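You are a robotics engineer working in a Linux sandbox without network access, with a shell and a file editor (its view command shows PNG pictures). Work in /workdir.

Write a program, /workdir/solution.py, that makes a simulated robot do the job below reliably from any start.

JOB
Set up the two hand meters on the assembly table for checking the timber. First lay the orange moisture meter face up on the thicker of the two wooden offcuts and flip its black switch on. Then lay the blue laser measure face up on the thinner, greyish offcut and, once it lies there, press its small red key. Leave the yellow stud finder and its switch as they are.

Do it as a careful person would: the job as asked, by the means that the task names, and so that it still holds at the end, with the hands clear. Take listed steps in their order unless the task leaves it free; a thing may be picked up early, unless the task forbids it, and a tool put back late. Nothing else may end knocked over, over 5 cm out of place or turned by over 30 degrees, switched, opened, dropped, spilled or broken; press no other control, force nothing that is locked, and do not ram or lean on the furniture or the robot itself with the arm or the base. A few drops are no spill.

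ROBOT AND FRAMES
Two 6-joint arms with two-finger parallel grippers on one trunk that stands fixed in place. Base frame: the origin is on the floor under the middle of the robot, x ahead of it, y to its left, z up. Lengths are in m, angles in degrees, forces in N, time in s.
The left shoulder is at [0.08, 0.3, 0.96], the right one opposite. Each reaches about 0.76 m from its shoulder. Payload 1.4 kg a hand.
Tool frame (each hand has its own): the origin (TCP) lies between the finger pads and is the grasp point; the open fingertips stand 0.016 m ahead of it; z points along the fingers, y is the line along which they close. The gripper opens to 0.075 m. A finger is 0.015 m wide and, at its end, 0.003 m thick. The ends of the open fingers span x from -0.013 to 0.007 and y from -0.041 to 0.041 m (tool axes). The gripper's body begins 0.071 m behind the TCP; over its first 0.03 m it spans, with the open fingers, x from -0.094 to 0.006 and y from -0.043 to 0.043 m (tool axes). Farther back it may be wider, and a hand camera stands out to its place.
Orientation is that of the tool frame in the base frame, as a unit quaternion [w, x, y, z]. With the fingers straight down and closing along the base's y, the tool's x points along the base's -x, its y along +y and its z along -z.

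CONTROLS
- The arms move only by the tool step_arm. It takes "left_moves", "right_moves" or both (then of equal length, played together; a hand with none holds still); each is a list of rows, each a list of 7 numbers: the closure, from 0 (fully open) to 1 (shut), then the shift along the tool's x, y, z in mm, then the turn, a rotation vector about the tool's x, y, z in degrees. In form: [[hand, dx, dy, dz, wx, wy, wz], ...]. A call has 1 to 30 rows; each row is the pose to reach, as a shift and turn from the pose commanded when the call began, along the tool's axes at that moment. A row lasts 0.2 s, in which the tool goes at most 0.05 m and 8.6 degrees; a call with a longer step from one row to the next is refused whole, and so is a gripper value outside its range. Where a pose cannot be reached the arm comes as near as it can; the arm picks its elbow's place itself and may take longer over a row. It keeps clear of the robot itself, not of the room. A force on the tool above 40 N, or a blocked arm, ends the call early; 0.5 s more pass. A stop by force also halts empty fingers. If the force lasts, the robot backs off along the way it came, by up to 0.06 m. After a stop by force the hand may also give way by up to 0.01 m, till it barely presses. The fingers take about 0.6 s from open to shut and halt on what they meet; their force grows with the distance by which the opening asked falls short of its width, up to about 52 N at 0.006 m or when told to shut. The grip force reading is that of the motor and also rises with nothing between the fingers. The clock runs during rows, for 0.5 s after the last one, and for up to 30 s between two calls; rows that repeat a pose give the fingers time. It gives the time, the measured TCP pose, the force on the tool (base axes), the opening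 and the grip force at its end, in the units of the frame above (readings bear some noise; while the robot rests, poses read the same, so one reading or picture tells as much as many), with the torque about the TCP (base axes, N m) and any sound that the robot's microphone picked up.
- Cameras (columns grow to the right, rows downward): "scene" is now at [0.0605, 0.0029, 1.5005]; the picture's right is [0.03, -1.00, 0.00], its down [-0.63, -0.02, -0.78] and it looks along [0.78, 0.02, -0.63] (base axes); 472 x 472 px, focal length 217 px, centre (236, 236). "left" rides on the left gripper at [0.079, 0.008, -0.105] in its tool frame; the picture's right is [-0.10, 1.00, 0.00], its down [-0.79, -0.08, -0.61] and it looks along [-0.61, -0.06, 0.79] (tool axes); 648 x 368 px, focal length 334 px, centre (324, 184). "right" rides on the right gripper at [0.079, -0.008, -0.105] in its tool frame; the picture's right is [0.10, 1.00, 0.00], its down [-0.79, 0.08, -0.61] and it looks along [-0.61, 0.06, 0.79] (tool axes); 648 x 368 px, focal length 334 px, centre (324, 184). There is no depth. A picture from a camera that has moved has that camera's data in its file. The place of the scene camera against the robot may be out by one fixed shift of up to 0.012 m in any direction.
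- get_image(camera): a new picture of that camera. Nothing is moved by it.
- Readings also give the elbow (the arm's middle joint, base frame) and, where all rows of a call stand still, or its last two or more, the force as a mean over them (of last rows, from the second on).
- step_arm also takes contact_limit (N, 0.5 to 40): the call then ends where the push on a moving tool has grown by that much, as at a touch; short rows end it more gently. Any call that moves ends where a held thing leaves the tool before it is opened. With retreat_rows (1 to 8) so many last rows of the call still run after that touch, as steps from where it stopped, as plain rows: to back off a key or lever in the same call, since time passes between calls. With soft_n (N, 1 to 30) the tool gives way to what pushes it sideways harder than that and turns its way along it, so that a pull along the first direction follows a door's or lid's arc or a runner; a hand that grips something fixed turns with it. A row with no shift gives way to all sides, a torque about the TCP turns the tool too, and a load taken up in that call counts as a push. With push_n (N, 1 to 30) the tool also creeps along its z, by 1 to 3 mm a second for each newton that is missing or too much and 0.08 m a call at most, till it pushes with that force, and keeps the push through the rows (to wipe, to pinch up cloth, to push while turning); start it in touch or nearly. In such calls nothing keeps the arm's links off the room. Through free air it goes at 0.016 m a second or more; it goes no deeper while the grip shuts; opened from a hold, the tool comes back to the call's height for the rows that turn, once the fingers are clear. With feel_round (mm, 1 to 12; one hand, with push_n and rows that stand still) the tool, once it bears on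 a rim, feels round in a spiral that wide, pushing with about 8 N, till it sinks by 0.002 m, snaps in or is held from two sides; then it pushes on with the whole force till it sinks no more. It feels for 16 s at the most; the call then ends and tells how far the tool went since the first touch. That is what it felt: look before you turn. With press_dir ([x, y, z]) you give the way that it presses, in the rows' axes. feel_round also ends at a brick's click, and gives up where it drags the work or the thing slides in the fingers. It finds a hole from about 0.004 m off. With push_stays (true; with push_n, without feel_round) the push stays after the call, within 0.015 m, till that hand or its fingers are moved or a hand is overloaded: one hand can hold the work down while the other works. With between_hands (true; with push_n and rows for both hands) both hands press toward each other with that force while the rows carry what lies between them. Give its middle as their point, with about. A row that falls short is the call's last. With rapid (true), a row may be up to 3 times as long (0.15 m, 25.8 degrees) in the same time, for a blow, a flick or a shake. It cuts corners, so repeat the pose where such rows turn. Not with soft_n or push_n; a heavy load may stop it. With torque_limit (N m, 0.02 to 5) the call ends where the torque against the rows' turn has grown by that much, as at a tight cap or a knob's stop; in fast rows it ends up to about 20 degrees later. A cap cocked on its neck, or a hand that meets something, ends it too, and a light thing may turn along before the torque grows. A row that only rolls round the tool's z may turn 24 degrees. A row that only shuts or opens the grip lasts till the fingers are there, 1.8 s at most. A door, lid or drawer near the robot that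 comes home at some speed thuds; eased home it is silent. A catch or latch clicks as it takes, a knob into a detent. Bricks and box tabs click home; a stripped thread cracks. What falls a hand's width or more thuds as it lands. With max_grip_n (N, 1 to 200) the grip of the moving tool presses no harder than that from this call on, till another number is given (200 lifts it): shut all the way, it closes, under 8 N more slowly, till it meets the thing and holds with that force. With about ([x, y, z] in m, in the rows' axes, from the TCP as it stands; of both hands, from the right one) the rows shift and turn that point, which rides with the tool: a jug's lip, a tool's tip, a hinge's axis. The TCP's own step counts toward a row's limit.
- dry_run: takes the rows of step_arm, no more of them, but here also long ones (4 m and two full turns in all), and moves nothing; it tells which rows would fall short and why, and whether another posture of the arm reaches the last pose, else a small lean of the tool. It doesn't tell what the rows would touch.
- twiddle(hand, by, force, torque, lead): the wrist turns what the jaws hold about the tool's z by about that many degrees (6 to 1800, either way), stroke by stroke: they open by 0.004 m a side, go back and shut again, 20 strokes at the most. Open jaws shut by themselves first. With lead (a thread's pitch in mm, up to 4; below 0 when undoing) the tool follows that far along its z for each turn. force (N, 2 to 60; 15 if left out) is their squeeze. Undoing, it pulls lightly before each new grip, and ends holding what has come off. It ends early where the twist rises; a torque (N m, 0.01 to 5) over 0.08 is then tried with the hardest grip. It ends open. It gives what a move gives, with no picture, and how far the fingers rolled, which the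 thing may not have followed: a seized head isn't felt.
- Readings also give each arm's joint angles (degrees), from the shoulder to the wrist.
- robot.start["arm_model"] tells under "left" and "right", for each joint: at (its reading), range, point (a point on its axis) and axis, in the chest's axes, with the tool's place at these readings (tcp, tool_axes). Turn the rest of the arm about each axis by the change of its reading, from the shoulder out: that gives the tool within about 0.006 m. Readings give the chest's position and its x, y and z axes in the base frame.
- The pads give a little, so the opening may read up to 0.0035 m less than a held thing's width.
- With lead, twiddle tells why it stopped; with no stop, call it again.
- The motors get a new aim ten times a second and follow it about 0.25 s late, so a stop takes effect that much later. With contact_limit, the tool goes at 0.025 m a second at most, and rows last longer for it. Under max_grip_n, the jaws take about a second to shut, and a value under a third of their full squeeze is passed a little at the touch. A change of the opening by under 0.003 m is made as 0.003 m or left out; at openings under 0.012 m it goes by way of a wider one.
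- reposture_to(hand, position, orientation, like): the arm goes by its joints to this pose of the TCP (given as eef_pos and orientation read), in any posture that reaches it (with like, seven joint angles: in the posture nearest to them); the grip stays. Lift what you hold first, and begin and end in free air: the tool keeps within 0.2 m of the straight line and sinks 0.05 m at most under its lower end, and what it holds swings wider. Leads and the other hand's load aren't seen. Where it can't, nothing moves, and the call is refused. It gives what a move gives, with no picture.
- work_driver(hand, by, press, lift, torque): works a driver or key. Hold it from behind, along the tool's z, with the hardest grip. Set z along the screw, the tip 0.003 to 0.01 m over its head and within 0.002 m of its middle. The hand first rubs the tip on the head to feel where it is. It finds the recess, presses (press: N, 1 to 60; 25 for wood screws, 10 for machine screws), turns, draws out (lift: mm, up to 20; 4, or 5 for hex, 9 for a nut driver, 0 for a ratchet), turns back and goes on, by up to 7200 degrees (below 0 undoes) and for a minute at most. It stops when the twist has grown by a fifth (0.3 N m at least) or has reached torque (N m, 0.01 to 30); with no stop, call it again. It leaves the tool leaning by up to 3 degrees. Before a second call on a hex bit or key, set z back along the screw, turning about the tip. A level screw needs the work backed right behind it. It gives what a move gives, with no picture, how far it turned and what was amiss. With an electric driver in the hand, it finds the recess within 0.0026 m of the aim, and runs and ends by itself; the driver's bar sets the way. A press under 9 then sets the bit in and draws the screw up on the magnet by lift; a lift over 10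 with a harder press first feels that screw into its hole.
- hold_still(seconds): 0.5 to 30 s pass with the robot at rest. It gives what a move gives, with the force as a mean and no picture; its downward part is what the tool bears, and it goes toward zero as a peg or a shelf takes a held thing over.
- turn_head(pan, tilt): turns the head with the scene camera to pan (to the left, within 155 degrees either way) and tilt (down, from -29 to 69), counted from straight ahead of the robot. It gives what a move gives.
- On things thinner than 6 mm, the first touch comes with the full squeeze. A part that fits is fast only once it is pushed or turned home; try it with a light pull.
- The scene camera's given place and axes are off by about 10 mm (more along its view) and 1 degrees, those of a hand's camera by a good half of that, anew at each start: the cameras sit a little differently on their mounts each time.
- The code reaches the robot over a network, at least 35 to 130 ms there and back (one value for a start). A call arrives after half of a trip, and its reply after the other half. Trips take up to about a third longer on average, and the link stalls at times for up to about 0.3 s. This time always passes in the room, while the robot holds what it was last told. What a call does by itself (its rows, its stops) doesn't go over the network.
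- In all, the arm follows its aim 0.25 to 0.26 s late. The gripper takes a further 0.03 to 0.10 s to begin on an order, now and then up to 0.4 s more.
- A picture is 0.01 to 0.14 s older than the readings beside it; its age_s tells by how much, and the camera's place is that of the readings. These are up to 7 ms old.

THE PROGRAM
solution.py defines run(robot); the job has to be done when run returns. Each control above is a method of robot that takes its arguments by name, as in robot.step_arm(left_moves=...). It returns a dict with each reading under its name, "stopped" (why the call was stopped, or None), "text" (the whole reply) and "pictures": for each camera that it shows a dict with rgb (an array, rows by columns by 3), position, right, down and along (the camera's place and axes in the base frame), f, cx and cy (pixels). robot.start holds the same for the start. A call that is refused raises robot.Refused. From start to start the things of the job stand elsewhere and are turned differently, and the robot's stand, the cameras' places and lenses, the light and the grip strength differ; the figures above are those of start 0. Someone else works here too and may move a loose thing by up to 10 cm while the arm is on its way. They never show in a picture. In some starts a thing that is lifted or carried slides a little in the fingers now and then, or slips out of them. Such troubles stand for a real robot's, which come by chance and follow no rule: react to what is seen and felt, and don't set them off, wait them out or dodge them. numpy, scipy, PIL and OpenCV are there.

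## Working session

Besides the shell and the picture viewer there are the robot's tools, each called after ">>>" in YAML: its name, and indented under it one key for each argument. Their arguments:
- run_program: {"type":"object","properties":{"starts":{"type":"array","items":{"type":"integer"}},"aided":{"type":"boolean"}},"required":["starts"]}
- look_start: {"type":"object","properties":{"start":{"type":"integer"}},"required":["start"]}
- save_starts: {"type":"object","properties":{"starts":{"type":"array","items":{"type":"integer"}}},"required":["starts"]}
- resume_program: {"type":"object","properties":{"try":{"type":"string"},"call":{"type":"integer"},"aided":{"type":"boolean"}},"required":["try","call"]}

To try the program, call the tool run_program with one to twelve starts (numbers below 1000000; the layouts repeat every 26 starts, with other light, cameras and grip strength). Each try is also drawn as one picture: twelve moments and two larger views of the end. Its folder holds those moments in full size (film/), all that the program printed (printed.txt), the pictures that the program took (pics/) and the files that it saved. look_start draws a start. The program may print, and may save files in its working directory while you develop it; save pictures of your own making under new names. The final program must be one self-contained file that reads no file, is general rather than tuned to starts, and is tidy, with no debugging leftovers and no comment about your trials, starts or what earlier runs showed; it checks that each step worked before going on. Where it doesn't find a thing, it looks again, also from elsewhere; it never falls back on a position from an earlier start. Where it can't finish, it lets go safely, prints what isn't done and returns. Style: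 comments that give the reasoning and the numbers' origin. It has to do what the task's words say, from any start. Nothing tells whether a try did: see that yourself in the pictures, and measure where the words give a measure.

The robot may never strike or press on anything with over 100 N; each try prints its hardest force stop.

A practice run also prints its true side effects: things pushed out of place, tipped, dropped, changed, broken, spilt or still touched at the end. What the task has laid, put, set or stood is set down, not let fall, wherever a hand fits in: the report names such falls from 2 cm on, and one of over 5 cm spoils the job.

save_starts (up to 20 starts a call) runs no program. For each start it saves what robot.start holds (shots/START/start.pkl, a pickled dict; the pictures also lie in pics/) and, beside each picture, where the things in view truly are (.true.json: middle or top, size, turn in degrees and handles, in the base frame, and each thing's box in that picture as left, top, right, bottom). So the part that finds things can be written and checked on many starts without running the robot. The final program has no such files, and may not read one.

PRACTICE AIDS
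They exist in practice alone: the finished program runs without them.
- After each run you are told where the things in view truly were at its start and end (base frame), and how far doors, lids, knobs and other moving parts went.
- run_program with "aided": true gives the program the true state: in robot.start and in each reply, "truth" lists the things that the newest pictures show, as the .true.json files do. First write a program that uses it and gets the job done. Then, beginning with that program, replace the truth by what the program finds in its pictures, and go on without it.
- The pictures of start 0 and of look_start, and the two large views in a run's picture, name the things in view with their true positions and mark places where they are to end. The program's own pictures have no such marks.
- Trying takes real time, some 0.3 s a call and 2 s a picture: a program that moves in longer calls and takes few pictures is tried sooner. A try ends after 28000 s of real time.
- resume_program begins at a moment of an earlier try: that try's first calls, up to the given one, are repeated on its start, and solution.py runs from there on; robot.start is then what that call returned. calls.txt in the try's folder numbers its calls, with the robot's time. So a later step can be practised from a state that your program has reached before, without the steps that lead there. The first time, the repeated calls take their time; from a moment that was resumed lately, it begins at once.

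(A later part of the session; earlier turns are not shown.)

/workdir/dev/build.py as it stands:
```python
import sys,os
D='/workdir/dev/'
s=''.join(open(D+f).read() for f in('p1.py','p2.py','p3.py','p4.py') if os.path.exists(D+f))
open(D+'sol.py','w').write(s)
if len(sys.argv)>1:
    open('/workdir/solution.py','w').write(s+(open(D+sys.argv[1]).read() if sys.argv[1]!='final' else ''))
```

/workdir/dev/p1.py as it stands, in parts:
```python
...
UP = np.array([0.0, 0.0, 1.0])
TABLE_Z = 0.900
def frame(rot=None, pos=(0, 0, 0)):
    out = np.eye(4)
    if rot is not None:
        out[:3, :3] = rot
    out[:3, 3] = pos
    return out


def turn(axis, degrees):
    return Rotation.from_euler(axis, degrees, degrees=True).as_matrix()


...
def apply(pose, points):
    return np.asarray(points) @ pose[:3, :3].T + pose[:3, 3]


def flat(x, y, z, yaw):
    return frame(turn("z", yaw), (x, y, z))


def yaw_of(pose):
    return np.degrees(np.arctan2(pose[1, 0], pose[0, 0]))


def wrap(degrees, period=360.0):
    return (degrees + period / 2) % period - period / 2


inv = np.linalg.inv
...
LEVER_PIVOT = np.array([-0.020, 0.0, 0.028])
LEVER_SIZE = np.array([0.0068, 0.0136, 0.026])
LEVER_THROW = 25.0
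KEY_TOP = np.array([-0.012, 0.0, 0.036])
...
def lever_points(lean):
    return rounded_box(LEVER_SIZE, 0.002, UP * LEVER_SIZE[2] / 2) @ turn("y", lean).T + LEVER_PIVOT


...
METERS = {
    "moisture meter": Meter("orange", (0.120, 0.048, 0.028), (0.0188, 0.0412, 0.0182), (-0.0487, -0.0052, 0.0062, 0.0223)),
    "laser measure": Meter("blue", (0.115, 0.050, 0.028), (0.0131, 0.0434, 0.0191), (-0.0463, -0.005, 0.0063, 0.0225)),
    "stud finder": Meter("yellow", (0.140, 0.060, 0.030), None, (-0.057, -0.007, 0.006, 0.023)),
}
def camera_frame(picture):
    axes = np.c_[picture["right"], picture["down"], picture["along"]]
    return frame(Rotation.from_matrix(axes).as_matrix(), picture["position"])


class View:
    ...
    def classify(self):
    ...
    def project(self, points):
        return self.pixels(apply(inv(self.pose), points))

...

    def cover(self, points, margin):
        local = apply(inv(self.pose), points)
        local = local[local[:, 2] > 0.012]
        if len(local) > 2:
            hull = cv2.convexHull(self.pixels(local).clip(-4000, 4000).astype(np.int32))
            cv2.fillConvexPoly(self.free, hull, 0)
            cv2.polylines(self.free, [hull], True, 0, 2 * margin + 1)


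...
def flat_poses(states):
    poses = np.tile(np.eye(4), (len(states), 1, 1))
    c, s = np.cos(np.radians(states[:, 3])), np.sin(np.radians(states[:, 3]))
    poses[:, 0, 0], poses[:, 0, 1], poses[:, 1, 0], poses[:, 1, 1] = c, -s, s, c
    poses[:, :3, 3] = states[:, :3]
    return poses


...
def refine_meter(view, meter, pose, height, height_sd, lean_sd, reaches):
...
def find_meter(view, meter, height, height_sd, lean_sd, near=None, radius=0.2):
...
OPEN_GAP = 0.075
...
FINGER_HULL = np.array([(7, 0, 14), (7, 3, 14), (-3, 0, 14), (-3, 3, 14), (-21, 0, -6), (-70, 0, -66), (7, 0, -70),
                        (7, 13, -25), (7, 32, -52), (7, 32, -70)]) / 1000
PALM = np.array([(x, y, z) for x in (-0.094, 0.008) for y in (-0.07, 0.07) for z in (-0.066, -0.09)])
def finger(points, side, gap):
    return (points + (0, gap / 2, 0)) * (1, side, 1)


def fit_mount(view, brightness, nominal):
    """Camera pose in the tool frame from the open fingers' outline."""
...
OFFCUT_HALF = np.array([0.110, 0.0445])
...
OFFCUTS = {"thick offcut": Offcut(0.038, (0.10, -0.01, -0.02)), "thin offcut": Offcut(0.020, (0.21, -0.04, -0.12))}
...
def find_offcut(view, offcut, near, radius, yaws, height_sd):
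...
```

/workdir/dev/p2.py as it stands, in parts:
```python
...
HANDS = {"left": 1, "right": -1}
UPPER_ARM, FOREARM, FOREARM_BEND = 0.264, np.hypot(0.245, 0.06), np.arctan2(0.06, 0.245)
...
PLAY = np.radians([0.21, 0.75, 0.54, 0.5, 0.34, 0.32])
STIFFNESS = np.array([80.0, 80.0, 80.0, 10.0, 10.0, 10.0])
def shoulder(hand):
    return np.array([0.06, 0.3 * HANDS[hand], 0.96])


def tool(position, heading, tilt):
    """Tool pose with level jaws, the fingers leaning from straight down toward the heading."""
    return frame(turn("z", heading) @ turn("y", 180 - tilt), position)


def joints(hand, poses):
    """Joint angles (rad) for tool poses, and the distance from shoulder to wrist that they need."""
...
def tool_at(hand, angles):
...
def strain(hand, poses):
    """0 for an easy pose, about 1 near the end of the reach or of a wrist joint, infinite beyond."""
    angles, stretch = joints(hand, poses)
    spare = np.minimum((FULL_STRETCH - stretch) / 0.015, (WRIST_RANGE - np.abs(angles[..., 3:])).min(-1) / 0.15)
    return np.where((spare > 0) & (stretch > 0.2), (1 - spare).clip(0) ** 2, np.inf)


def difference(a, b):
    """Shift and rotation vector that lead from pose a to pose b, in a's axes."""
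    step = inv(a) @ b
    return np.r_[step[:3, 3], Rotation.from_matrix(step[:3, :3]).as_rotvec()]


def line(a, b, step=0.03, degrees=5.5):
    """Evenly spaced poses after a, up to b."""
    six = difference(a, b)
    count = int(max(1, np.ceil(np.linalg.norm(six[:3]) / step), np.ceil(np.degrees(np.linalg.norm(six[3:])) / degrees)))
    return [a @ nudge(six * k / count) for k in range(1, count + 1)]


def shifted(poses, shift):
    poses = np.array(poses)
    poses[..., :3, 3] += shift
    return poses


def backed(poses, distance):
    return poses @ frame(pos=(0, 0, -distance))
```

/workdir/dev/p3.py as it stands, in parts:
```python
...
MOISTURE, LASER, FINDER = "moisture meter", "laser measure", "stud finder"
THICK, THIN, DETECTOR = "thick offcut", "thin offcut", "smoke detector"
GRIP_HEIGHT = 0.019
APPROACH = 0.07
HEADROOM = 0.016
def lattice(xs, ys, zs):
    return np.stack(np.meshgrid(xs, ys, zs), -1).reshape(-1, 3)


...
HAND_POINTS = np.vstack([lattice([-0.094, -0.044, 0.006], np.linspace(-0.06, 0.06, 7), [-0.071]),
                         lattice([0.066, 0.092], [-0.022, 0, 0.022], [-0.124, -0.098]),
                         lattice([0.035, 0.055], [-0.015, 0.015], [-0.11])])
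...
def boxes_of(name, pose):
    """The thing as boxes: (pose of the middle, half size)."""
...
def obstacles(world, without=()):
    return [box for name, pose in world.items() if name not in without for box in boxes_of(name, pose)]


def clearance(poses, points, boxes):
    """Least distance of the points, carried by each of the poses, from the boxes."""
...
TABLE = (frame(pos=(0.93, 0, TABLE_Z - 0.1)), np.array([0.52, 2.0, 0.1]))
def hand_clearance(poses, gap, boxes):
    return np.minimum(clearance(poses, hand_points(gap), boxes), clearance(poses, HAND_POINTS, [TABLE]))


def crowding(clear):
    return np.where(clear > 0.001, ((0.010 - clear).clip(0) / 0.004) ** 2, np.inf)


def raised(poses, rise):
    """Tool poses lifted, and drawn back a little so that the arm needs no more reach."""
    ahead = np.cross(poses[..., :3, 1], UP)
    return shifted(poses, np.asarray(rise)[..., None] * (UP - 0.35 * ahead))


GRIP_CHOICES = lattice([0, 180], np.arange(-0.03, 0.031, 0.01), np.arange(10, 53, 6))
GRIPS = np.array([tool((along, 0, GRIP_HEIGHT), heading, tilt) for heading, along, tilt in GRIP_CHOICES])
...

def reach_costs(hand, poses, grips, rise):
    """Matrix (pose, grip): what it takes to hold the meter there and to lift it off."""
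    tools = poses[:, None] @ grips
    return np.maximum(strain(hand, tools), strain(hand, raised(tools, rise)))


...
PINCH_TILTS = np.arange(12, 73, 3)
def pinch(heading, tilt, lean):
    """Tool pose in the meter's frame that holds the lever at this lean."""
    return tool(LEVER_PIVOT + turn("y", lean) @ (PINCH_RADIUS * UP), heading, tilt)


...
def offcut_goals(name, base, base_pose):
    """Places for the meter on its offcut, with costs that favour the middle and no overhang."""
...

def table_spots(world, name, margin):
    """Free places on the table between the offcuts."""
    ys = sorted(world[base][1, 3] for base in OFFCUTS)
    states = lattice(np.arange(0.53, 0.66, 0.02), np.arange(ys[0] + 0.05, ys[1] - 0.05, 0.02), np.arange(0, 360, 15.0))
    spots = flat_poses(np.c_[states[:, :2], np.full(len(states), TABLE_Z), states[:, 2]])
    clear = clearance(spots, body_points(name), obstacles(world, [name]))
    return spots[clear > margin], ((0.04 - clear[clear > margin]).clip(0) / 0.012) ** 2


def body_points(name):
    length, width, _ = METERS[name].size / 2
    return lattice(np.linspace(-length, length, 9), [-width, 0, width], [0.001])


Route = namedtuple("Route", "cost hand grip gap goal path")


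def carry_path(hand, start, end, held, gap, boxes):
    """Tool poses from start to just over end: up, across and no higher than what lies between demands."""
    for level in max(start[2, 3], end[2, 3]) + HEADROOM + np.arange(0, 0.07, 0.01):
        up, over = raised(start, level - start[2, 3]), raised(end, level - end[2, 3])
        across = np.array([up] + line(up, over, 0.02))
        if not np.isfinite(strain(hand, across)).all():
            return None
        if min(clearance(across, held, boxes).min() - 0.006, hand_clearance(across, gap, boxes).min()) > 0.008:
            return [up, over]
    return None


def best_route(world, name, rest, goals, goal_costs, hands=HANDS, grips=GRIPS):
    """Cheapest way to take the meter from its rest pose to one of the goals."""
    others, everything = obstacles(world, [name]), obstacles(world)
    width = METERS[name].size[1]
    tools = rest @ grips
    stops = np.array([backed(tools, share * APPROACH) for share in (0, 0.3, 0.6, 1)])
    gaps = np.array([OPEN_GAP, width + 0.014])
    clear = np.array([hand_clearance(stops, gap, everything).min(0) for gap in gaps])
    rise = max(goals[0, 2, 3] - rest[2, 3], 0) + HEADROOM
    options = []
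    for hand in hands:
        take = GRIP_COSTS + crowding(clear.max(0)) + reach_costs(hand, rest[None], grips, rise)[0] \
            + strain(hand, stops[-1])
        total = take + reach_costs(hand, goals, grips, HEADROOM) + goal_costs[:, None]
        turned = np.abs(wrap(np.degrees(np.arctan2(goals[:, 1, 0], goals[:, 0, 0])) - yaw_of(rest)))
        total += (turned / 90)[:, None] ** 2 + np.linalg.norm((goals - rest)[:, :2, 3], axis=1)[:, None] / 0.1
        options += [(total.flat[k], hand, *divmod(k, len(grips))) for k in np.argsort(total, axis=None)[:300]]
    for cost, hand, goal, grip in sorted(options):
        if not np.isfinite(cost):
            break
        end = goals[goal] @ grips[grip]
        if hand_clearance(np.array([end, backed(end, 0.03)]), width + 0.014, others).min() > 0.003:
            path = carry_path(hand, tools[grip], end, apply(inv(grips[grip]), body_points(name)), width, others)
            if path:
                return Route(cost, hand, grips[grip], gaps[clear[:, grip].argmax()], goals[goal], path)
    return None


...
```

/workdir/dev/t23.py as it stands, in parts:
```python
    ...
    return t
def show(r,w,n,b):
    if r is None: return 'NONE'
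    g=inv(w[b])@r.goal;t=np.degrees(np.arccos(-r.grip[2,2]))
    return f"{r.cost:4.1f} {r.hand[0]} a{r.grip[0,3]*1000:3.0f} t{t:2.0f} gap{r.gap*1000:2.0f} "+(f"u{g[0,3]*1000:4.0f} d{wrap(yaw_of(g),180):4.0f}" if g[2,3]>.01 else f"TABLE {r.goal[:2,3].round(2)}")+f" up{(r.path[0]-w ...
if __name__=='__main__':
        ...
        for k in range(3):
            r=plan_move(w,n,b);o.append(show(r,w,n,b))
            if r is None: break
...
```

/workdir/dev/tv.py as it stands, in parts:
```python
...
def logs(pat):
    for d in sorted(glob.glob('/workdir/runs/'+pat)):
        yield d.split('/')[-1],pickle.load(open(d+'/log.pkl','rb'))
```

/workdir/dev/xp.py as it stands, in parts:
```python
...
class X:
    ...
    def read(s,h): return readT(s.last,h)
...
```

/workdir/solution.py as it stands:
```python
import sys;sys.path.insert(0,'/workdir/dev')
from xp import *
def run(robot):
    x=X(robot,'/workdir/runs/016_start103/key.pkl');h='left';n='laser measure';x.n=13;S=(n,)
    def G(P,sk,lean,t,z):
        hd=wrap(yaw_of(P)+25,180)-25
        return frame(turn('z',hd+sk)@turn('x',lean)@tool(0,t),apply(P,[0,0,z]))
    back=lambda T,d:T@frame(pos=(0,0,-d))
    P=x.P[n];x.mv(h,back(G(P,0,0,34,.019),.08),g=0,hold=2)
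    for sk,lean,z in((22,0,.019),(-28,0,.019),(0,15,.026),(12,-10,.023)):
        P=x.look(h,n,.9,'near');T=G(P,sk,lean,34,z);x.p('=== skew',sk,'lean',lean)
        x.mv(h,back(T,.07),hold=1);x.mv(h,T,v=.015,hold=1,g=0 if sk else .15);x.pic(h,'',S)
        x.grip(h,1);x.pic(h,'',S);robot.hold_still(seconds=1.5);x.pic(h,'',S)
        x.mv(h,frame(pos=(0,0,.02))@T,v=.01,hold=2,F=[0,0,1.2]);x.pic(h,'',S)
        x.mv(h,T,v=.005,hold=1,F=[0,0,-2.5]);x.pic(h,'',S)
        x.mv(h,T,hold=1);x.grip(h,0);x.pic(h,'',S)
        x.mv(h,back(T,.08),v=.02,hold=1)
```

```bash
cd /workdir/dev; python3 - <<'EOF'
s=open('p3.py').read()
a=s.index("GRIP_CHOICES = ");b=s.index("def reach_costs")
s=s[:a]+'''GRIP_CHOICES = np.array([(heading, along, tilt, lean) for heading in (0, 180) for along in np.arange(-0.03, 0.031, 0.01)
                         for tilt in range(10, 53, 6) for lean in (-15, -8, 0, 8, 15)])
GRIPS = np.array([frame(turn("x", lean), (along, 0, GRIP_HEIGHT + 0.03 * abs(np.sin(np.radians(lean)))))
                  @ tool((0, 0, 0), heading, tilt) for heading, along, tilt, lean in GRIP_CHOICES])
GRIP_COSTS = (((GRIP_CHOICES[:, 1:] - (0, 30, 0)) / (0.02, 18, 5.5)) ** 2).sum(1)
SKEWS = np.array([0, -9, 9, -17, 17])


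def skewed(grips, degrees):
    """The grips turned about the upright through the middle of the pads."""
    pads = (grips[..., :3, 3] - 0.015 * grips[..., :3, 2])
    return shifted(flat(0, 0, 0, degrees) @ shifted(grips, -pads), pads)


'''+s[b:]
a=s.index("def table_spots");b=s.index("def body_points")
s=s[:a]+'''def table_spots(world, name, front, margin):
    """Free places on the table, well behind its front edge and no farther out than the offcuts."""
    ys = sorted(world[base][1, 3] for base in OFFCUTS)
    states = lattice(np.arange(front + 0.055, 0.65, 0.025), np.arange(ys[0], ys[1], 0.025), np.arange(0, 360, 15.0))
    spots = flat_poses(np.c_[states[:, :2], np.full(len(states), TABLE_Z), states[:, 2]])
    clear = clearance(spots, body_points(name), obstacles(world, [name]))
    return spots[clear > margin], ((0.04 - clear[clear > margin]).clip(0) / 0.012) ** 2


'''+s[b:]
s=s.replace('"cost hand grip gap goal path"','"cost hand pick gap grip goal"')
a=s.index("def best_route")
s=s[:a]+'''def pick_options(world, name, hand, rise):
    """For every grip: the cheapest way to close it on the meter, as cost, tool pose in the meter's frame and gap."""
    picks = np.array([skewed(GRIPS, skew) for skew in SKEWS])
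    tools = world[name] @ picks
    costs = GRIP_COSTS + (SKEWS[:, None] / 8) ** 2 + strain(hand, backed(tools, APPROACH)) \\
        + np.maximum(strain(hand, tools), strain(hand, raised(tools, rise)))
    chosen = costs < 16
    stops = np.array([backed(tools[chosen], share * APPROACH) for share in (0, 0.35, 1)])
    gaps = np.array([OPEN_GAP, METERS[name].size[1] + 0.014])
    clear = np.zeros((2,) + costs.shape)
    clear[:, chosen] = [hand_clearance(stops, gap, obstacles(world)).min(0) for gap in gaps]
    costs = costs + crowding(clear.max(0))
    best = costs.argmin(0), np.arange(len(GRIPS))
    return costs[best], picks[best], gaps[clear.argmax(0)[best]]


def best_route(world, name, goals, goal_costs, hands):
    """Cheapest way to take the meter to one of the goals."""
    pose, others, width = world[name], obstacles(world, [name]), METERS[name].size[1]
    turned = wrap(np.degrees(np.arctan2(goals[:, 1, 0], goals[:, 0, 0])) - yaw_of(pose))
    goal_costs = goal_costs + (turned / 90) ** 2 + np.linalg.norm((goals - pose)[:, :2, 3], axis=1) / 0.1
    kept = np.argsort(goal_costs)[:500]
    goals, goal_costs, options = goals[kept], goal_costs[kept], []
    for hand in hands:
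        costs, picks, gaps = pick_options(world, name, hand, max(goals[0, 2, 3] - pose[2, 3], 0) + HEADROOM)
        usable = np.flatnonzero(np.isfinite(costs))
        total = costs[usable] + reach_costs(hand, goals, GRIPS[usable], HEADROOM) + goal_costs[:, None]
        for k in np.argsort(total, axis=None)[:400]:
            goal, grip = k // len(usable), usable[k % len(usable)]
            options.append(Route(total.flat[k], hand, picks[grip], gaps[grip], GRIPS[grip], goals[goal]))
    for route in sorted(options, key=lambda route: route.cost):
        end = route.goal @ route.grip
        if np.isfinite(route.cost) and hand_clearance(np.array([end, backed(end, 0.03)]), width + 0.014, others).min() > 0.003 \\
                and carry_path(world, name, route.hand, pose @ route.pick, end, route.grip):
            return route
    return None


def plan_move(world, name, base, front, hands=HANDS):
    """Route onto the offcut or, where no one grip serves both ends well, to a handier spot on the table."""
    goals, costs = offcut_goals(name, base, world[base])
    direct = best_route(world, name, goals, costs, hands)
    if direct and direct.cost < 12:
        return direct
    spots, spot_costs = table_spots(world, name, front, 0.018)
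    plain = (GRIP_CHOICES[:, 3] == 0) & (GRIP_CHOICES[:, 2] > 25) & (GRIP_CHOICES[:, 2] < 48)
    onward = np.full(len(spots), np.inf)
    for hand in HANDS:
        lay = GRIP_COSTS[plain] + (reach_costs(hand, goals, GRIPS[plain], HEADROOM) + costs[:, None]).min(0)
        onward = np.minimum(onward, (reach_costs(hand, spots, GRIPS[plain], OFFCUTS[base].height + 0.03) + lay).min(1))
    via = best_route(world, name, spots, spot_costs + onward + 8, hands) if len(spots) else None
    return min(filter(None, (direct, via)), key=lambda route: route.cost, default=None)
'''
a=s.index("def carry_path");b=s.index("def pick_options")
s=s[:a]+'''def carry_path(world, name, hand, start, end, grip):
    """Tool poses over start and over end, between which the meter just clears what lies in the way."""
    boxes, held = obstacles(world, [name]), apply(inv(grip), body_points(name))
    for level in max(start[2, 3], end[2, 3]) + HEADROOM + np.arange(0, 0.07, 0.01):
        up, over = raised(start, level - start[2, 3]), raised(end, level - end[2, 3])
        across = np.array([up] + line(up, over, 0.02))
        if not np.isfinite(strain(hand, across)).all():
            return None
        if clearance(across, held, boxes).min() > 0.014 and hand_clearance(across, METERS[name].size[1], boxes).min() > 0.008:
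            return [up, over]
    return None


'''+s[b:]
open('p3.py','w').write(s)
s=open('t23.py').read()
s=s.replace("t=np.degrees(np.arccos(-r.grip[2,2]))","k=np.abs(GRIPS-r.grip).sum((1,2)).argmin();t=GRIP_CHOICES[k,2];ln=GRIP_CHOICES[k,3];sk=yaw_of(r.pick@inv(r.grip))")
s=s.replace("t{t:2.0f} gap","t{t:2.0f} l{ln:3.0f} s{sk:3.0f} gap").replace('+f" up{(r.path[0]-w[n]@r.grip)[2,3]*1000:3.0f}"','')
s=s.replace("r=plan_move(w,n,b)","r=plan_move(w,n,b,front(w))").replace("def show","def front(w): return min(apply(P,lattice([-1,1],[-1,1],[0])*h)[:,0].min() for P,h in obstacles(w,[DETECTOR]))\ndef show")
open('t23.py','w').write(s)
EOF
python3 build.py; python3 t23.py
```

```text
 0  7.0 r a 10 t52 l -8 s  9 gap75 u   0 d   0 ||  1.8 l a  0 t34 l  0 s -0 gap75 u  -0 d   0 || 1.4s
 1  5.5 l a-20 t46 l  0 s  0 gap75 u  38 d -10 ||  3.4 l a  0 t28 l  0 s  0 gap75 u   0 d -10 || 2.0s
 2  1.7 r a  0 t40 l  0 s  0 gap75 u   0 d   0 ||  2.2 l a  0 t40 l  0 s  0 gap75 u  12 d   0 || 1.5s
 3  1.3 r a  0 t34 l  0 s -0 gap75 u   0 d   0 ||  6.1 l a  0 t40 l -8 s -9 gap75 u   0 d   0 || 2.0s
 4  4.7 r a 10 t34 l  8 s -0 gap75 u   0 d   0 ||  1.8 l a  0 t34 l  0 s  0 gap75 u   0 d   0 || 1.6s
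 5  2.1 r a  0 t46 l  0 s  0 gap75 u   0 d   0 ||  5.8 l a  0 t52 l  0 s -9 gap75 u   0 d   0 || 1.6s
 6  1.5 r a  0 t34 l  0 s -0 gap75 u   0 d   0 ||  2.8 l a  0 t40 l  0 s  0 gap75 u   0 d   0 || 2.7s
 7  8.4 r a-20 t52 l  0 s  0 gap62 u  37 d  10 ||  3.4 l a  0 t40 l  0 s  0 gap75 u  25 d   0 || 2.1s
 8  2.0 r a  0 t34 l  0 s -0 gap75 u   0 d   0 ||  1.7 l a  0 t40 l  0 s  0 gap75 u   0 d   0 || 1.2s
 9  1.8 r a  0 t40 l  0 s  0 gap75 u -12 d   0 ||  3.0 l a 10 t46 l  0 s  0 gap75 u  12 d   0 || 1.2s
10  5.8 l a-10 t52 l -8 s -0 gap75 u  13 d -10 ||  2.1 l a  0 t40 l  0 s  0 gap75 u   0 d   0 || 1.0s
11  2.9 r a-10 t46 l  0 s  0 gap75 u   0 d   0 ||  2.2 l a  0 t40 l  0 s  0 gap75 u   0 d   0 || 2.0s
12  1.9 r a  0 t40 l  0 s  0 gap75 u -13 d   0 || 10.4 r a 10 t46 l  0 s  0 gap75 TABLE [0.54 0.03]  1.9 l a  0 t34 l  0 s -0 gap75 u   0 d   0 || 2.9s
13  3.6 l a 10 t46 l  0 s  0 gap75 u  25 d -10 ||  5.4 l a  0 t40 l  0 s  9 gap75 u  12 d   0 || 1.9s
14  6.8 r a-20 t52 l  0 s  9 gap75 u -25 d  10 ||  2.6 l a  0 t40 l  0 s  0 gap75 u  13 d   0 || 1.1s
15  8.0 r a 20 t52 l  0 s  0 gap75 u -25 d   0 ||  2.7 l a  0 t46 l  0 s  0 gap75 u  13 d   0 || 1.0s
16  7.4 r a  0 t52 l  8 s  0 gap75 u  25 d  10 ||  1.4 l a  0 t28 l  0 s  0 gap75 u   0 d   0 || 1.7s
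17  4.5 r a-10 t34 l  0 s -9 gap75 u   0 d   0 ||  2.2 l a  0 t28 l  0 s  0 gap64 u   0 d   0 || 2.3s
18  2.9 r a  0 t52 l  0 s  0 gap75 u -13 d   0 ||  1.5 l a  0 t28 l  0 s  0 gap75 u   0 d   0 || 2.1s
19  3.2 r a-10 t46 l  0 s  0 gap62 u  -0 d   0 ||  2.2 l a  0 t34 l  0 s -0 gap75 u -12 d   0 || 2.2s
20  9.6 l a 10 t52 l  0 s  0 gap75 u -38 d -30 ||  1.5 l a  0 t28 l  0 s -0 gap75 u   0 d   0 || 2.2s
21  7.5 r a  0 t46 l  8 s  9 gap75 u   0 d   0 ||  2.2 l a  0 t40 l  0 s  0 gap75 u   0 d   0 || 1.9s
22  4.4 r a-20 t40 l  0 s -9 gap75 u   0 d   0 ||  4.3 l a-10 t46 l  0 s  0 gap75 u  25 d -10 || 1.7s
23  3.7 l a-10 t46 l  0 s  0 gap75 u  25 d -10 ||  1.5 l a  0 t34 l  0 s  0 gap75 u  -0 d   0 || 1.3s
24  2.4 r a  0 t46 l  0 s  0 gap62 u   0 d   0 ||  6.1 l a  0 t52 l  0 s -9 gap75 u   0 d   0 || 1.0s
25  1.9 r a  0 t40 l  0 s  0 gap75 u   0 d   0 ||  1.9 l a  0 t28 l  0 s -0 gap75 u   0 d   0 || 2.0s
```

```bash
cd /workdir/dev; cat > p4.py <<'EOF'


# ---------------------------------------------------------------- moving an arm

METER_WEIGHT = 1.3


class Setback(Exception):
    """A step did not go as expected; the robot draws back and looks at the table afresh."""


class Arm:
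    def __init__(self, robot, hand):
        self.robot, self.hand, self.reply = robot, hand, robot.start
        self.aim = self.reading()
        self.error = np.eye(4)
        self.mount = None
        self.opening, self.lift = OPEN_GAP, 0.0
        self.parked = False

    def reading(self):
        w, x, y, z = self.reply[f"{self.hand}_orientation"]
        return frame(Rotation.from_quat([x, y, z, w]).as_matrix(), self.reply[f"{self.hand}_eef_pos"])

    def pose(self):
        return self.reading() @ self.error

    def gap(self):
        return self.reply[f"{self.hand}_finger_gap"]

    def angles(self, pose):
        return joints(self.hand, pose @ inv(self.error))[0]

    def play(self, aims):
        """Send the aims as rows; returns all that the replies said."""
        poses = []
        for aim in aims:
            poses += line(poses[-1] if poses else self.aim, aim, 0.045, 8.0)
        said = ""
        for first in range(0, len(poses), 30):
            batch = poses[first:first + 30]
            steps = np.array([difference(self.aim, pose) for pose in batch])
            rows = np.c_[np.full(len(batch), 1 - self.opening / OPEN_GAP), 1000 * steps[:, :3], np.degrees(steps[:, 3:])]
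            self.reply = self.robot.step_arm(**{f"{self.hand}_moves": rows.tolist()})
            self.aim, self.parked = batch[-1], False
            said += self.reply["text"]
            if self.reply["stopped"]:
                self.aim, self.lift = self.reading(), 0.0
                raise Setback(self.reply["stopped"])
        return said

    def follow(self, path, lift=0.0):
        """Go through the poses, a row each, and end pulling upward with `lift` newtons."""
        now, aims = joints(self.hand, self.reading())[0], []
        for pose, force in zip(path, np.linspace(self.lift, lift, len(path) + 1)[1:]):
            wanted = self.angles(pose)
            aim = wanted + PLAY * np.clip((wanted - now) / 0.0017, -1, 1)
            now = np.clip(now, aim - PLAY, aim + PLAY)
            heights = np.array([tool_at(self.hand, wanted + 1e-4 * unit)[2, 3] for unit in np.eye(6)])
            aim += force * (heights - tool_at(self.hand, wanted)[2, 3]) / 1e-4 / STIFFNESS
            aim[2] = max(aim[2], FOREARM_BEND + 0.12)
            aims.append(tool_at(self.hand, aim))
        self.lift = lift
        return self.play(aims + aims[-1:])

    def go(self, *stops, step=0.03, degrees=5.5, lift=0.0):
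        path = [self.pose()]
        for stop in stops:
            path += line(path[-1], stop, step, degrees)
        return self.follow(path[1:], lift)

    def arc(self, start, end):
        """Poses from start to end with all joints turning evenly, which never leaves their range."""
        a, b = self.angles(start), self.angles(end)
        count = max(len(line(start, end, 0.035, 6.0)), 2)
        return [tool_at(self.hand, a + (b - a) * k / count) @ self.error for k in range(1, count + 1)]

    def folded(self, pose):
        """Waiting pose in the same direction as the given one, high up and short of the table."""
        swing = np.degrees(self.angles(pose)[0])
        return tool(shoulder(self.hand) + turn("z", swing) @ (0.31, 0, 0.10), swing, 10)

    def travel(self, target, boxes):
        """Move through free air to the target, arching over the things as far as need be."""
        start = self.pose()
        lead = self.arc(start, self.folded(target)) if self.parked else []
        start, options = (lead or [start])[-1], []
        for rise in (0, 0.03, 0.06):
            stops = [raised(start, rise), raised(target, rise)]
            stops = [start] + [stop for stop in stops if rise and np.isfinite(strain(self.hand, stop))] + [target]
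            path = [pose for a, b in zip(stops, stops[1:]) for pose in self.arc(a, b)]
            options.append((min(hand_clearance(np.array(path), self.opening, boxes).min(), 0.012) - 0.03 * rise, path))
        self.follow(lead + max(options, key=lambda option: option[0])[1])

    def set_opening(self, opening):
        self.opening = opening
        self.play([self.aim] * 2)

    def park(self, boxes):
        if not self.parked:
            side = HANDS[self.hand]
            if self.pose()[2, 3] < TABLE_Z:
                self.go(tool((0.31, 0.3 * side, 1.0), 0, 0), step=0.04)
            else:
                self.travel(self.folded(self.pose()), boxes)
            self.opening = OPEN_GAP
            self.follow(self.arc(self.pose(), tool((0.24, 0.47 * side, 1.0), 45 * side, 0)))
            self.parked = True

    def view(self):
        picture = self.robot.get_image(camera=self.hand)["pictures"][self.hand]
        if self.mount is None:
            view = View(picture, camera_frame(picture))
            self.mount = fit_mount(view, view.logs.mean(2), inv(self.reading()) @ view.pose)[0]
        view = View(picture, self.pose() @ self.mount)
        for points in (finger(FINGER_HULL, -1, self.gap()), finger(FINGER_HULL, 1, self.gap()), PALM):
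            view.cover(apply(self.pose(), points), 3)
        view.classify()
        return view

    def level(self, seen, true):
        """Correct the tool's height and lean from a thing that was seen in one pose and must lie in another."""
        tool_pose = true @ inv(seen) @ self.pose()
        shift = (self.pose() - tool_pose)[:3, 3] * (1, 1, 0)
        self.error = inv(self.reading()) @ shifted(tool_pose, shift)
        return shifted(true, shift)


# ---------------------------------------------------------------- the job

def on_top(pose, base_pose, margin):
    """Whether the middle of a meter lies over the offcut, at least the margin inside its rim."""
    return (np.abs(apply(inv(base_pose), pose[:3, 3])[:2]) < OFFCUT_HALF - margin).all()


class Job:
    def __init__(self, robot):
        self.robot = robot
        self.arms = {hand: Arm(robot, hand) for hand in HANDS}
        self.world = {}
        self.scene_shift = np.zeros(3)
        self.front = None
        self.tolerance = 0.035

    def scene_view(self):
        picture = self.robot.get_image(camera="scene")["pictures"]["scene"]
        view = View(picture, shifted(camera_frame(picture), self.scene_shift))
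        view.classify()
        return view

    def survey(self):
        for arm in self.arms.values():
            arm.park(obstacles(self.world))
        self.robot.turn_head(pan=3, tilt=48)
        view, world = self.scene_view(), {}
        for name, meter in METERS.items():
            pose = find_meter(view, meter, TABLE_Z, 0.002, 1, np.array([0.62, 0.03]), 0.45)
            if pose is not None:
                world[name] = pose
        for name, pose in world.items():
            view.cover(apply(pose, METERS[name].hull), 1)
        for name, offcut in OFFCUTS.items():
            pose, quality, _ = find_offcut(view, offcut, (0.62, 0.03), 0.5, range(0, 180, 6), 0.008)
            world[name] = shifted(pose, view.along_ray(pose[:3, 3], TABLE_Z))
        for name in (MOISTURE, LASER):
            for base, offcut in OFFCUTS.items():
                if name in world:
                    middle = apply(world[name], 0.02 * UP)
                    lifted = shifted(world[name], view.along_ray(middle, middle[2] + offcut.height))
                    if on_top(lifted, world[base], 0.0):
                        world[name] = lifted
        self.world = world
        if self.front is None:
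            self.front = min(apply(pose, lattice([-1, 1], [-1, 1], [0]) * half)[:, 0].min() for pose, half in obstacles(world))

    def look_pose(self, arm, name):
        middle = apply(self.world[name], 0.014 * UP)
        heading = np.degrees(np.arctan2(*(middle - shoulder(arm.hand))[1::-1]))
        poses = np.array([tool(middle, heading, tilt) @ frame(pos=(0.035, 0, -0.15)) for tilt in range(18, 64, 3)])
        return poses[np.argmin(strain(arm.hand, poses).clip(max=9) + 0.1 * np.arange(len(poses)))]

    def look(self, arm, name):
        """Measure the meter from the hand; returns how far it is from where it was expected."""
        view, meter, expected = arm.view(), METERS[name], self.world[name]
        height = expected[2, 3]
        pose = find_meter(view, meter, height, 0.012, 3, expected[:3, 3], 0.12)
        if pose is None:
            raise Setback(f"the {name} is not in sight")
        pose, quality, seen = refine_meter(view, meter, pose, height, 0.012, 3, (16, 12, 8, 5, 3, 3))
        self.last_fit = quality, seen, pose
        if quality < 0.45 or seen < 0.4:
            raise Setback(f"the {name} is not clearly seen")
        self.world[name] = arm.level(pose, flat(*pose[:2, 3], height, yaw_of(pose)))
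        self.view = view
        return (self.world[name] - expected)[:3, 3]

    def come_up(self, arm, name):
        """First look at a meter from the hand; it also ties the scene camera's picture to this hand."""
        arm.travel(self.look_pose(arm, name), obstacles(self.world))
        shift = self.look(arm, name)
        if np.linalg.norm(shift) > self.tolerance:
            self.tolerance += 0.005
            raise Setback(f"the {name} has been moved")
        self.scene_shift += shift
        self.front += shift[0]
        self.world = {other: pose if other == name else shifted(pose, shift) for other, pose in self.world.items()}

    def line_up(self, arm, name, local):
        """Bring the tool to a pose in the meter's frame, measuring the meter again from there."""
        arm.travel(self.world[name] @ local, obstacles(self.world))
        for _ in range(3):
            if np.linalg.norm(self.look(arm, name)) > 0.025:
                raise Setback(f"the {name} has been moved")
            if np.linalg.norm((self.world[name] @ local - arm.pose())[:3, 3]) < 0.006:
                break
            arm.go(self.world[name] @ local, step=0.015)

    def pick(self, arm, name, route):
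        arm.opening = route.gap
        self.line_up(arm, name, backed(route.pick, APPROACH))
        target = self.world[name] @ route.pick
        arm.go(backed(target, 0.04), target, step=0.014)
        if arm.pose()[2, 3] - target[2, 3] > 0.008:
            raise Setback("a finger came down on something")
        width = METERS[name].size[1]
        arm.set_opening(width - 0.009)
        if not -0.004 < arm.gap() - width < 0.008:
            raise Setback(f"the fingers did not get the {name}")

    def carry(self, arm, name, route):
        end = route.goal @ route.grip
        up, over = carry_path(self.world, name, arm.hand, arm.pose(), end, route.grip) \
            or [raised(pose, 0.03 + max(end[2, 3] - pose[2, 3], 0)) for pose in (arm.pose(), end)]
        arm.go(up, step=0.015, lift=METER_WEIGHT)
        arm.view()
        arm.go(over, step=0.02, degrees=4, lift=METER_WEIGHT)
        arm.view()
        if arm.gap() < METERS[name].size[1] - 0.005:
            raise Setback(f"the {name} slipped out")
        arm.go(end, step=0.005, lift=METER_WEIGHT)
        arm.follow([end] * 3, lift=-2.0)
        arm.follow([arm.pose()] * 2)
        arm.set_opening(METERS[name].size[1] + 0.018)
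        self.world[name] = route.goal
        self.withdraw(arm)

    def withdraw(self, arm):
        arm.go(backed(arm.pose(), APPROACH), step=0.02)

    def relocate(self, name, base):
        route = plan_move(self.world, name, base, self.front)
        if route is None:
            raise Setback(f"no hand can take the {name}")
        arm = self.arms[route.hand]
        self.come_up(arm, name)
        route = plan_move(self.world, name, base, self.front, [arm.hand])
        if route is None:
            raise Setback(f"no hand can take the {name}")
        self.pick(arm, name, route)
        self.carry(arm, name, route)

    def pinch_range(self, hand, heading):
        """Tool tilts at which the hand can hold the lever."""
        poses = self.world[MOISTURE] @ np.array([[pinch(heading, tilt, lean) for tilt in PINCH_TILTS] for lean in (-25, 25)])
        boxes = obstacles(self.world, [MOISTURE]) + boxes_of(MOISTURE, self.world[MOISTURE])[:1] + [TABLE]
        good = np.isfinite(strain(hand, poses) + strain(hand, backed(poses, 0.04))) & (clearance(poses, HAND_POINTS, boxes) > 0.008)
        return PINCH_TILTS[good.all(0)]

    def flip_switch(self):
        hand, heading = max(((hand, heading) for hand in HANDS for heading in (0, 180)),
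                            key=lambda choice: len(self.pinch_range(*choice)))
        arm = self.arms[hand]
        self.come_up(arm, MOISTURE)
        for _ in range(6):
            tilts = self.pinch_range(hand, heading)
            if len(tilts) < 3:
                raise Setback("the switch is out of reach")
            low = max(tilts[0], min(24, tilts[-1] - 33))
            arm.opening = OPEN_GAP
            self.line_up(arm, MOISTURE, backed(pinch(heading, low + 3, 0), 0.05))
            lean = lever_lean(self.view, self.world[MOISTURE])
            if lean > LEVER_THROW - 5:
                return
            stroke = min(LEVER_THROW + 5 - lean, tilts[-1] - low, 33)
            start = self.world[MOISTURE] @ pinch(heading, low + stroke if heading == 0 else low, lean)
            arm.opening = 0.036
            arm.go(backed(start, 0.035), step=0.015, degrees=4)
            arm.go(start, step=0.01)
            arm.set_opening(0.006)
            if abs(arm.gap() - LEVER_SIZE[1]) > 0.004:
                raise Setback("the fingers did not get the switch")
            hinge = self.world[MOISTURE] @ frame(pos=LEVER_PIVOT)
            start = arm.pose()
            arm.follow([start] * 2 + [hinge @ frame(turn("y", angle)) @ inv(hinge) @ start
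                                      for angle in np.linspace(0, stroke, int(stroke / 2.5) + 2)], lift=-3.0)
            arm.follow([arm.pose()] * 2)
            arm.set_opening(0.036)
            arm.go(backed(arm.pose(), 0.035), step=0.015)
        raise Setback("the switch does not stay on")

    def press_key(self):
        key = apply(self.world[LASER], KEY_TOP)
        options = []
        for hand in HANDS:
            swing = np.degrees(np.arctan2(*(key - shoulder(hand))[1::-1]))
            for heading, tilt, _ in lattice(swing + np.arange(-30, 31, 15), np.arange(22, 62, 4), [0]):
                pose = tool(key, heading, tilt) @ frame(pos=-FINGERTIP)
                clear = clearance(shifted(pose, -0.005 * UP), HAND_POINTS, obstacles(self.world) + [TABLE])
                cost = strain(hand, pose) + strain(hand, backed(pose, 0.05)) + crowding(clear - 0.005) \
                    + ((tilt - 25) / 15) ** 2 + ((heading - swing) / 30) ** 2
                options.append((cost, hand, inv(self.world[LASER]) @ pose))
        cost, hand, local = min(options, key=lambda option: option[0])
        if not np.isfinite(cost):
            raise Setback("the key is out of reach")
        arm = self.arms[hand]
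        self.come_up(arm, LASER)
        self.line_up(arm, LASER, backed(local, 0.05))
        arm.opening = 0.0
        arm.go(self.world[LASER] @ shifted(local, 0.012 * UP), step=0.012)
        self.look(arm, LASER)
        target = self.world[LASER] @ local
        said = arm.go(shifted(target, 0.01 * UP), target, step=0.004)
        said += arm.follow([shifted(target, -0.003 * UP)] * 6, lift=-7.0)
        arm.view()
        arm.follow([target] * 4)
        self.withdraw(arm)
        if "click" not in said:
            raise Setback("the key did not click")

    def laid(self, name, base):
        pose = self.world[name]
        return pose[2, 3] > TABLE_Z + OFFCUTS[base].height - 0.005 and on_top(pose, self.world[base], 0.02)

    def set_up(self, name, base, operate):
        for _ in range(8):
            try:
                self.survey()
                if name not in self.world:
                    raise Setback(f"the {name} is not in sight")
                if self.laid(name, base):
                    operate()
                    return True
                self.relocate(name, base)
            except Setback as setback:
                self.recover(setback)
        return False

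    def recover(self, setback):
        print(setback)
        for arm in self.arms.values():
            if not arm.parked:
                arm.set_opening(OPEN_GAP)
                if arm.pose()[2, 3] < 1.0:
                    self.withdraw(arm)


def run(robot):
    job = Job(robot)
    if job.set_up(MOISTURE, THICK, job.flip_switch):
        job.set_up(LASER, THIN, job.press_key)
    job.survey()
EOF
python3 - <<'EOF'
s=open('p1.py').read()
s=s.replace('''    def cover(self''','''    def along_ray(self, point, z):
        """Shift that takes the point to height z along its line of sight."""
        ray = point - self.pose[:3, 3]
        return ray * (z - point[2]) / ray[2]

    def cover(self''')
s+='''

def lever_lean(view, pose):
    """Lean of the moisture meter's lever that covers the most black."""
    black = (expit((-view.tone.mean(2) - 0.25) / 0.1) * (1 - view.maps["orange"]) - 0.5) * view.free
    leans, scores = np.arange(-LEVER_THROW, LEVER_THROW + 1, 2.5), []
    for lean in leans:
        mask = np.zeros(black.shape, np.uint8)
        hull = cv2.convexHull(np.round(16 * view.project(apply(pose, lever_points(lean)))).astype(np.int32))
        cv2.fillConvexPoly(mask, hull, 1, shift=4)
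        scores.append(black[mask > 0].sum())
    return leans[np.argmax(scores)]
'''
s=s.replace("PALM = ","FINGERTIP = np.array([0.007, 0.0, 0.014])\nPALM = ",1)
open('p1.py','w').write(s)
EOF
cat > dbg.py <<'EOF'


# ======== development logging ========
import pickle as _pk, time as _tm, traceback as _tb
np.set_printoptions(precision=1, suppress=True, linewidth=200)
_LOG = open("log.txt", "w"); _REC = []; _TR = {}; _N = [0]; _J = []
_NM = {'moisture meter': MOISTURE, 'laser measure': LASER, 'stud finder': FINDER, 'stud offcut': THICK, 'floor plank offcut': THIN}
def _p(*a): print(*a, file=_LOG, flush=True)
def _tr(n):
    t = _TR.get(n)
    return '' if t is None else 'T[%.3f %.3f %.3f y%.0f t%s]' % (*t['centre'], wrap(t['yaw'] + (0 if 'offcut' in n else 90)), t.get('tilt'))
def _ps(P): return '(%.3f %.3f %.3f y%.0f up %.0f)' % (*P[:3, 3], yaw_of(P), np.degrees(np.arccos(np.clip(P[2, 2], -1, 1))))
class _R:
    def __init__(s, r): s.r = r; s.start = r.start; s.Refused = r.Refused
    def __getattr__(s, k):
        def f(**kw):
            r = getattr(s.r, k)(**kw); _N[0] += 1; st = None
            if k == 'get_image':
                for t in r.get('truth') or []: _TR[_NM.get(t['name'], t['name'])] = t
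                j = _J[0]; a = j.arms.get(kw['camera'])
                st = dict(world=dict(j.world), shift=j.scene_shift.copy(), who=[x.name for x in _tb.extract_stack()[-7:-1]], arm=a and dict(pose=a.pose(), mount=a.mount, gap=a.gap(), reading=a.reading()))
            _REC.append((_N[0], k, kw, r, st))
            snd = [l.strip() for l in r['text'].split('\n') if 'heard' in l]
            if r.get('stopped') or snd: _p('      !!', _N[0], r.get('stopped'), snd)
            return r
        return f
def _wrap(cls, name, after=None, before=None):
    g = globals()[name] if cls is None else getattr(cls, name)
    def f(*a, **k):
        if before: before(*a, **k)
        r = g(*a, **k)
        if after: after(r, *a, **k)
        return r
    if cls is None: globals()[name] = f
    else: setattr(cls, name, f)
def _fol(r, s, path, lift=0.0):
    m = s.pose(); d = (m - path[-1])[:3, 3] * 1000
    _p('      #%d %s %s n%d lift %.1f miss' % (_N[0], s.hand[0], _tb.extract_stack()[-3].name + '<' + _tb.extract_stack()[-4].name, len(path), lift), d, 'D %.3f gap %.1f' % (joints(s.hand, s.reading())[1], s.gap() * 1000))
_wrap(Arm, 'follow', _fol)
_wrap(Arm, 'set_opening', lambda r, s, o: _p('      #%d grip %.0f -> %.1f' % (_N[0], o * 1000, s.gap() * 1000)))
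_wrap(Job, 'survey', lambda r, s: _p('SURVEY #%d shift' % _N[0], s.scene_shift * 1000, *['\n   %s %s %s' % (n[:5], _ps(P), _tr(n)) for n, P in s.world.items()]))
def _rt(r, *a, **k):
    if r is None: return _p('  plan None')
    g = np.abs(GRIPS - r.grip).sum((1, 2)).argmin()
    _p('  plan cost %.1f' % r.cost, r.hand, GRIP_CHOICES[g] * (1, 1000, 1, 1), 'skew %.0f gap %.0f goal' % (yaw_of(r.pick @ inv(r.grip)), r.gap * 1000), _ps(r.goal))
_wrap(None, 'plan_move', _rt)
_wrap(None, 'refine_meter', lambda r, *a, **k: _p('    fit #%d q %.2f seen %.2f' % (_N[0], r[1], r[2]), _ps(r[0])))
_wrap(None, 'find_offcut', lambda r, *a, **k: _p('    offcut q %.2f seen %.2f' % (r[1], r[2]), _ps(r[0])))
_wrap(None, 'lever_lean', lambda r, *a, **k: _p('  LEVER', r, _TR.get(MOISTURE, {}).get('now'), _TR.get('moisture meter switch', {}).get('now')))
_wrap(Job, 'look', lambda r, s, a, n, *x, **k: _p('    look', _ps(s.world[n]), _tr(n), 'E', (a.pose() - a.reading())[:3, 3] * 1000, Rotation.from_matrix(a.pose()[:3, :3] @ a.reading()[:3, :3].T).as_rotvec(degrees=True)))
_wrap(Job, 'recover', None, lambda s, e, *a: _p('SETBACK #%d' % _N[0], e, _tr(MOISTURE), _tr(LASER)))
_wrap(Job, '__init__', lambda r, s, *a: _J.append(s))
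for _n in ('pick', 'carry', 'flip_switch', 'press_key'): _wrap(Job, _n, None, lambda *a, _n=_n, **k: _p('  >>', _n))
_run = run
def run(robot):
    t = _tm.process_time()
    try: _run(_R(robot))
    finally:
        _p('END cpu %.0f' % (_tm.process_time() - t)); _pk.dump((robot.start, _REC), open('rec.pkl', 'wb'))
EOF
python3 build.py dbg.py; cd /tmp && python3 -c "
import runpy;runpy.run_path('/workdir/solution.py')"
```

```text
(no output)
```

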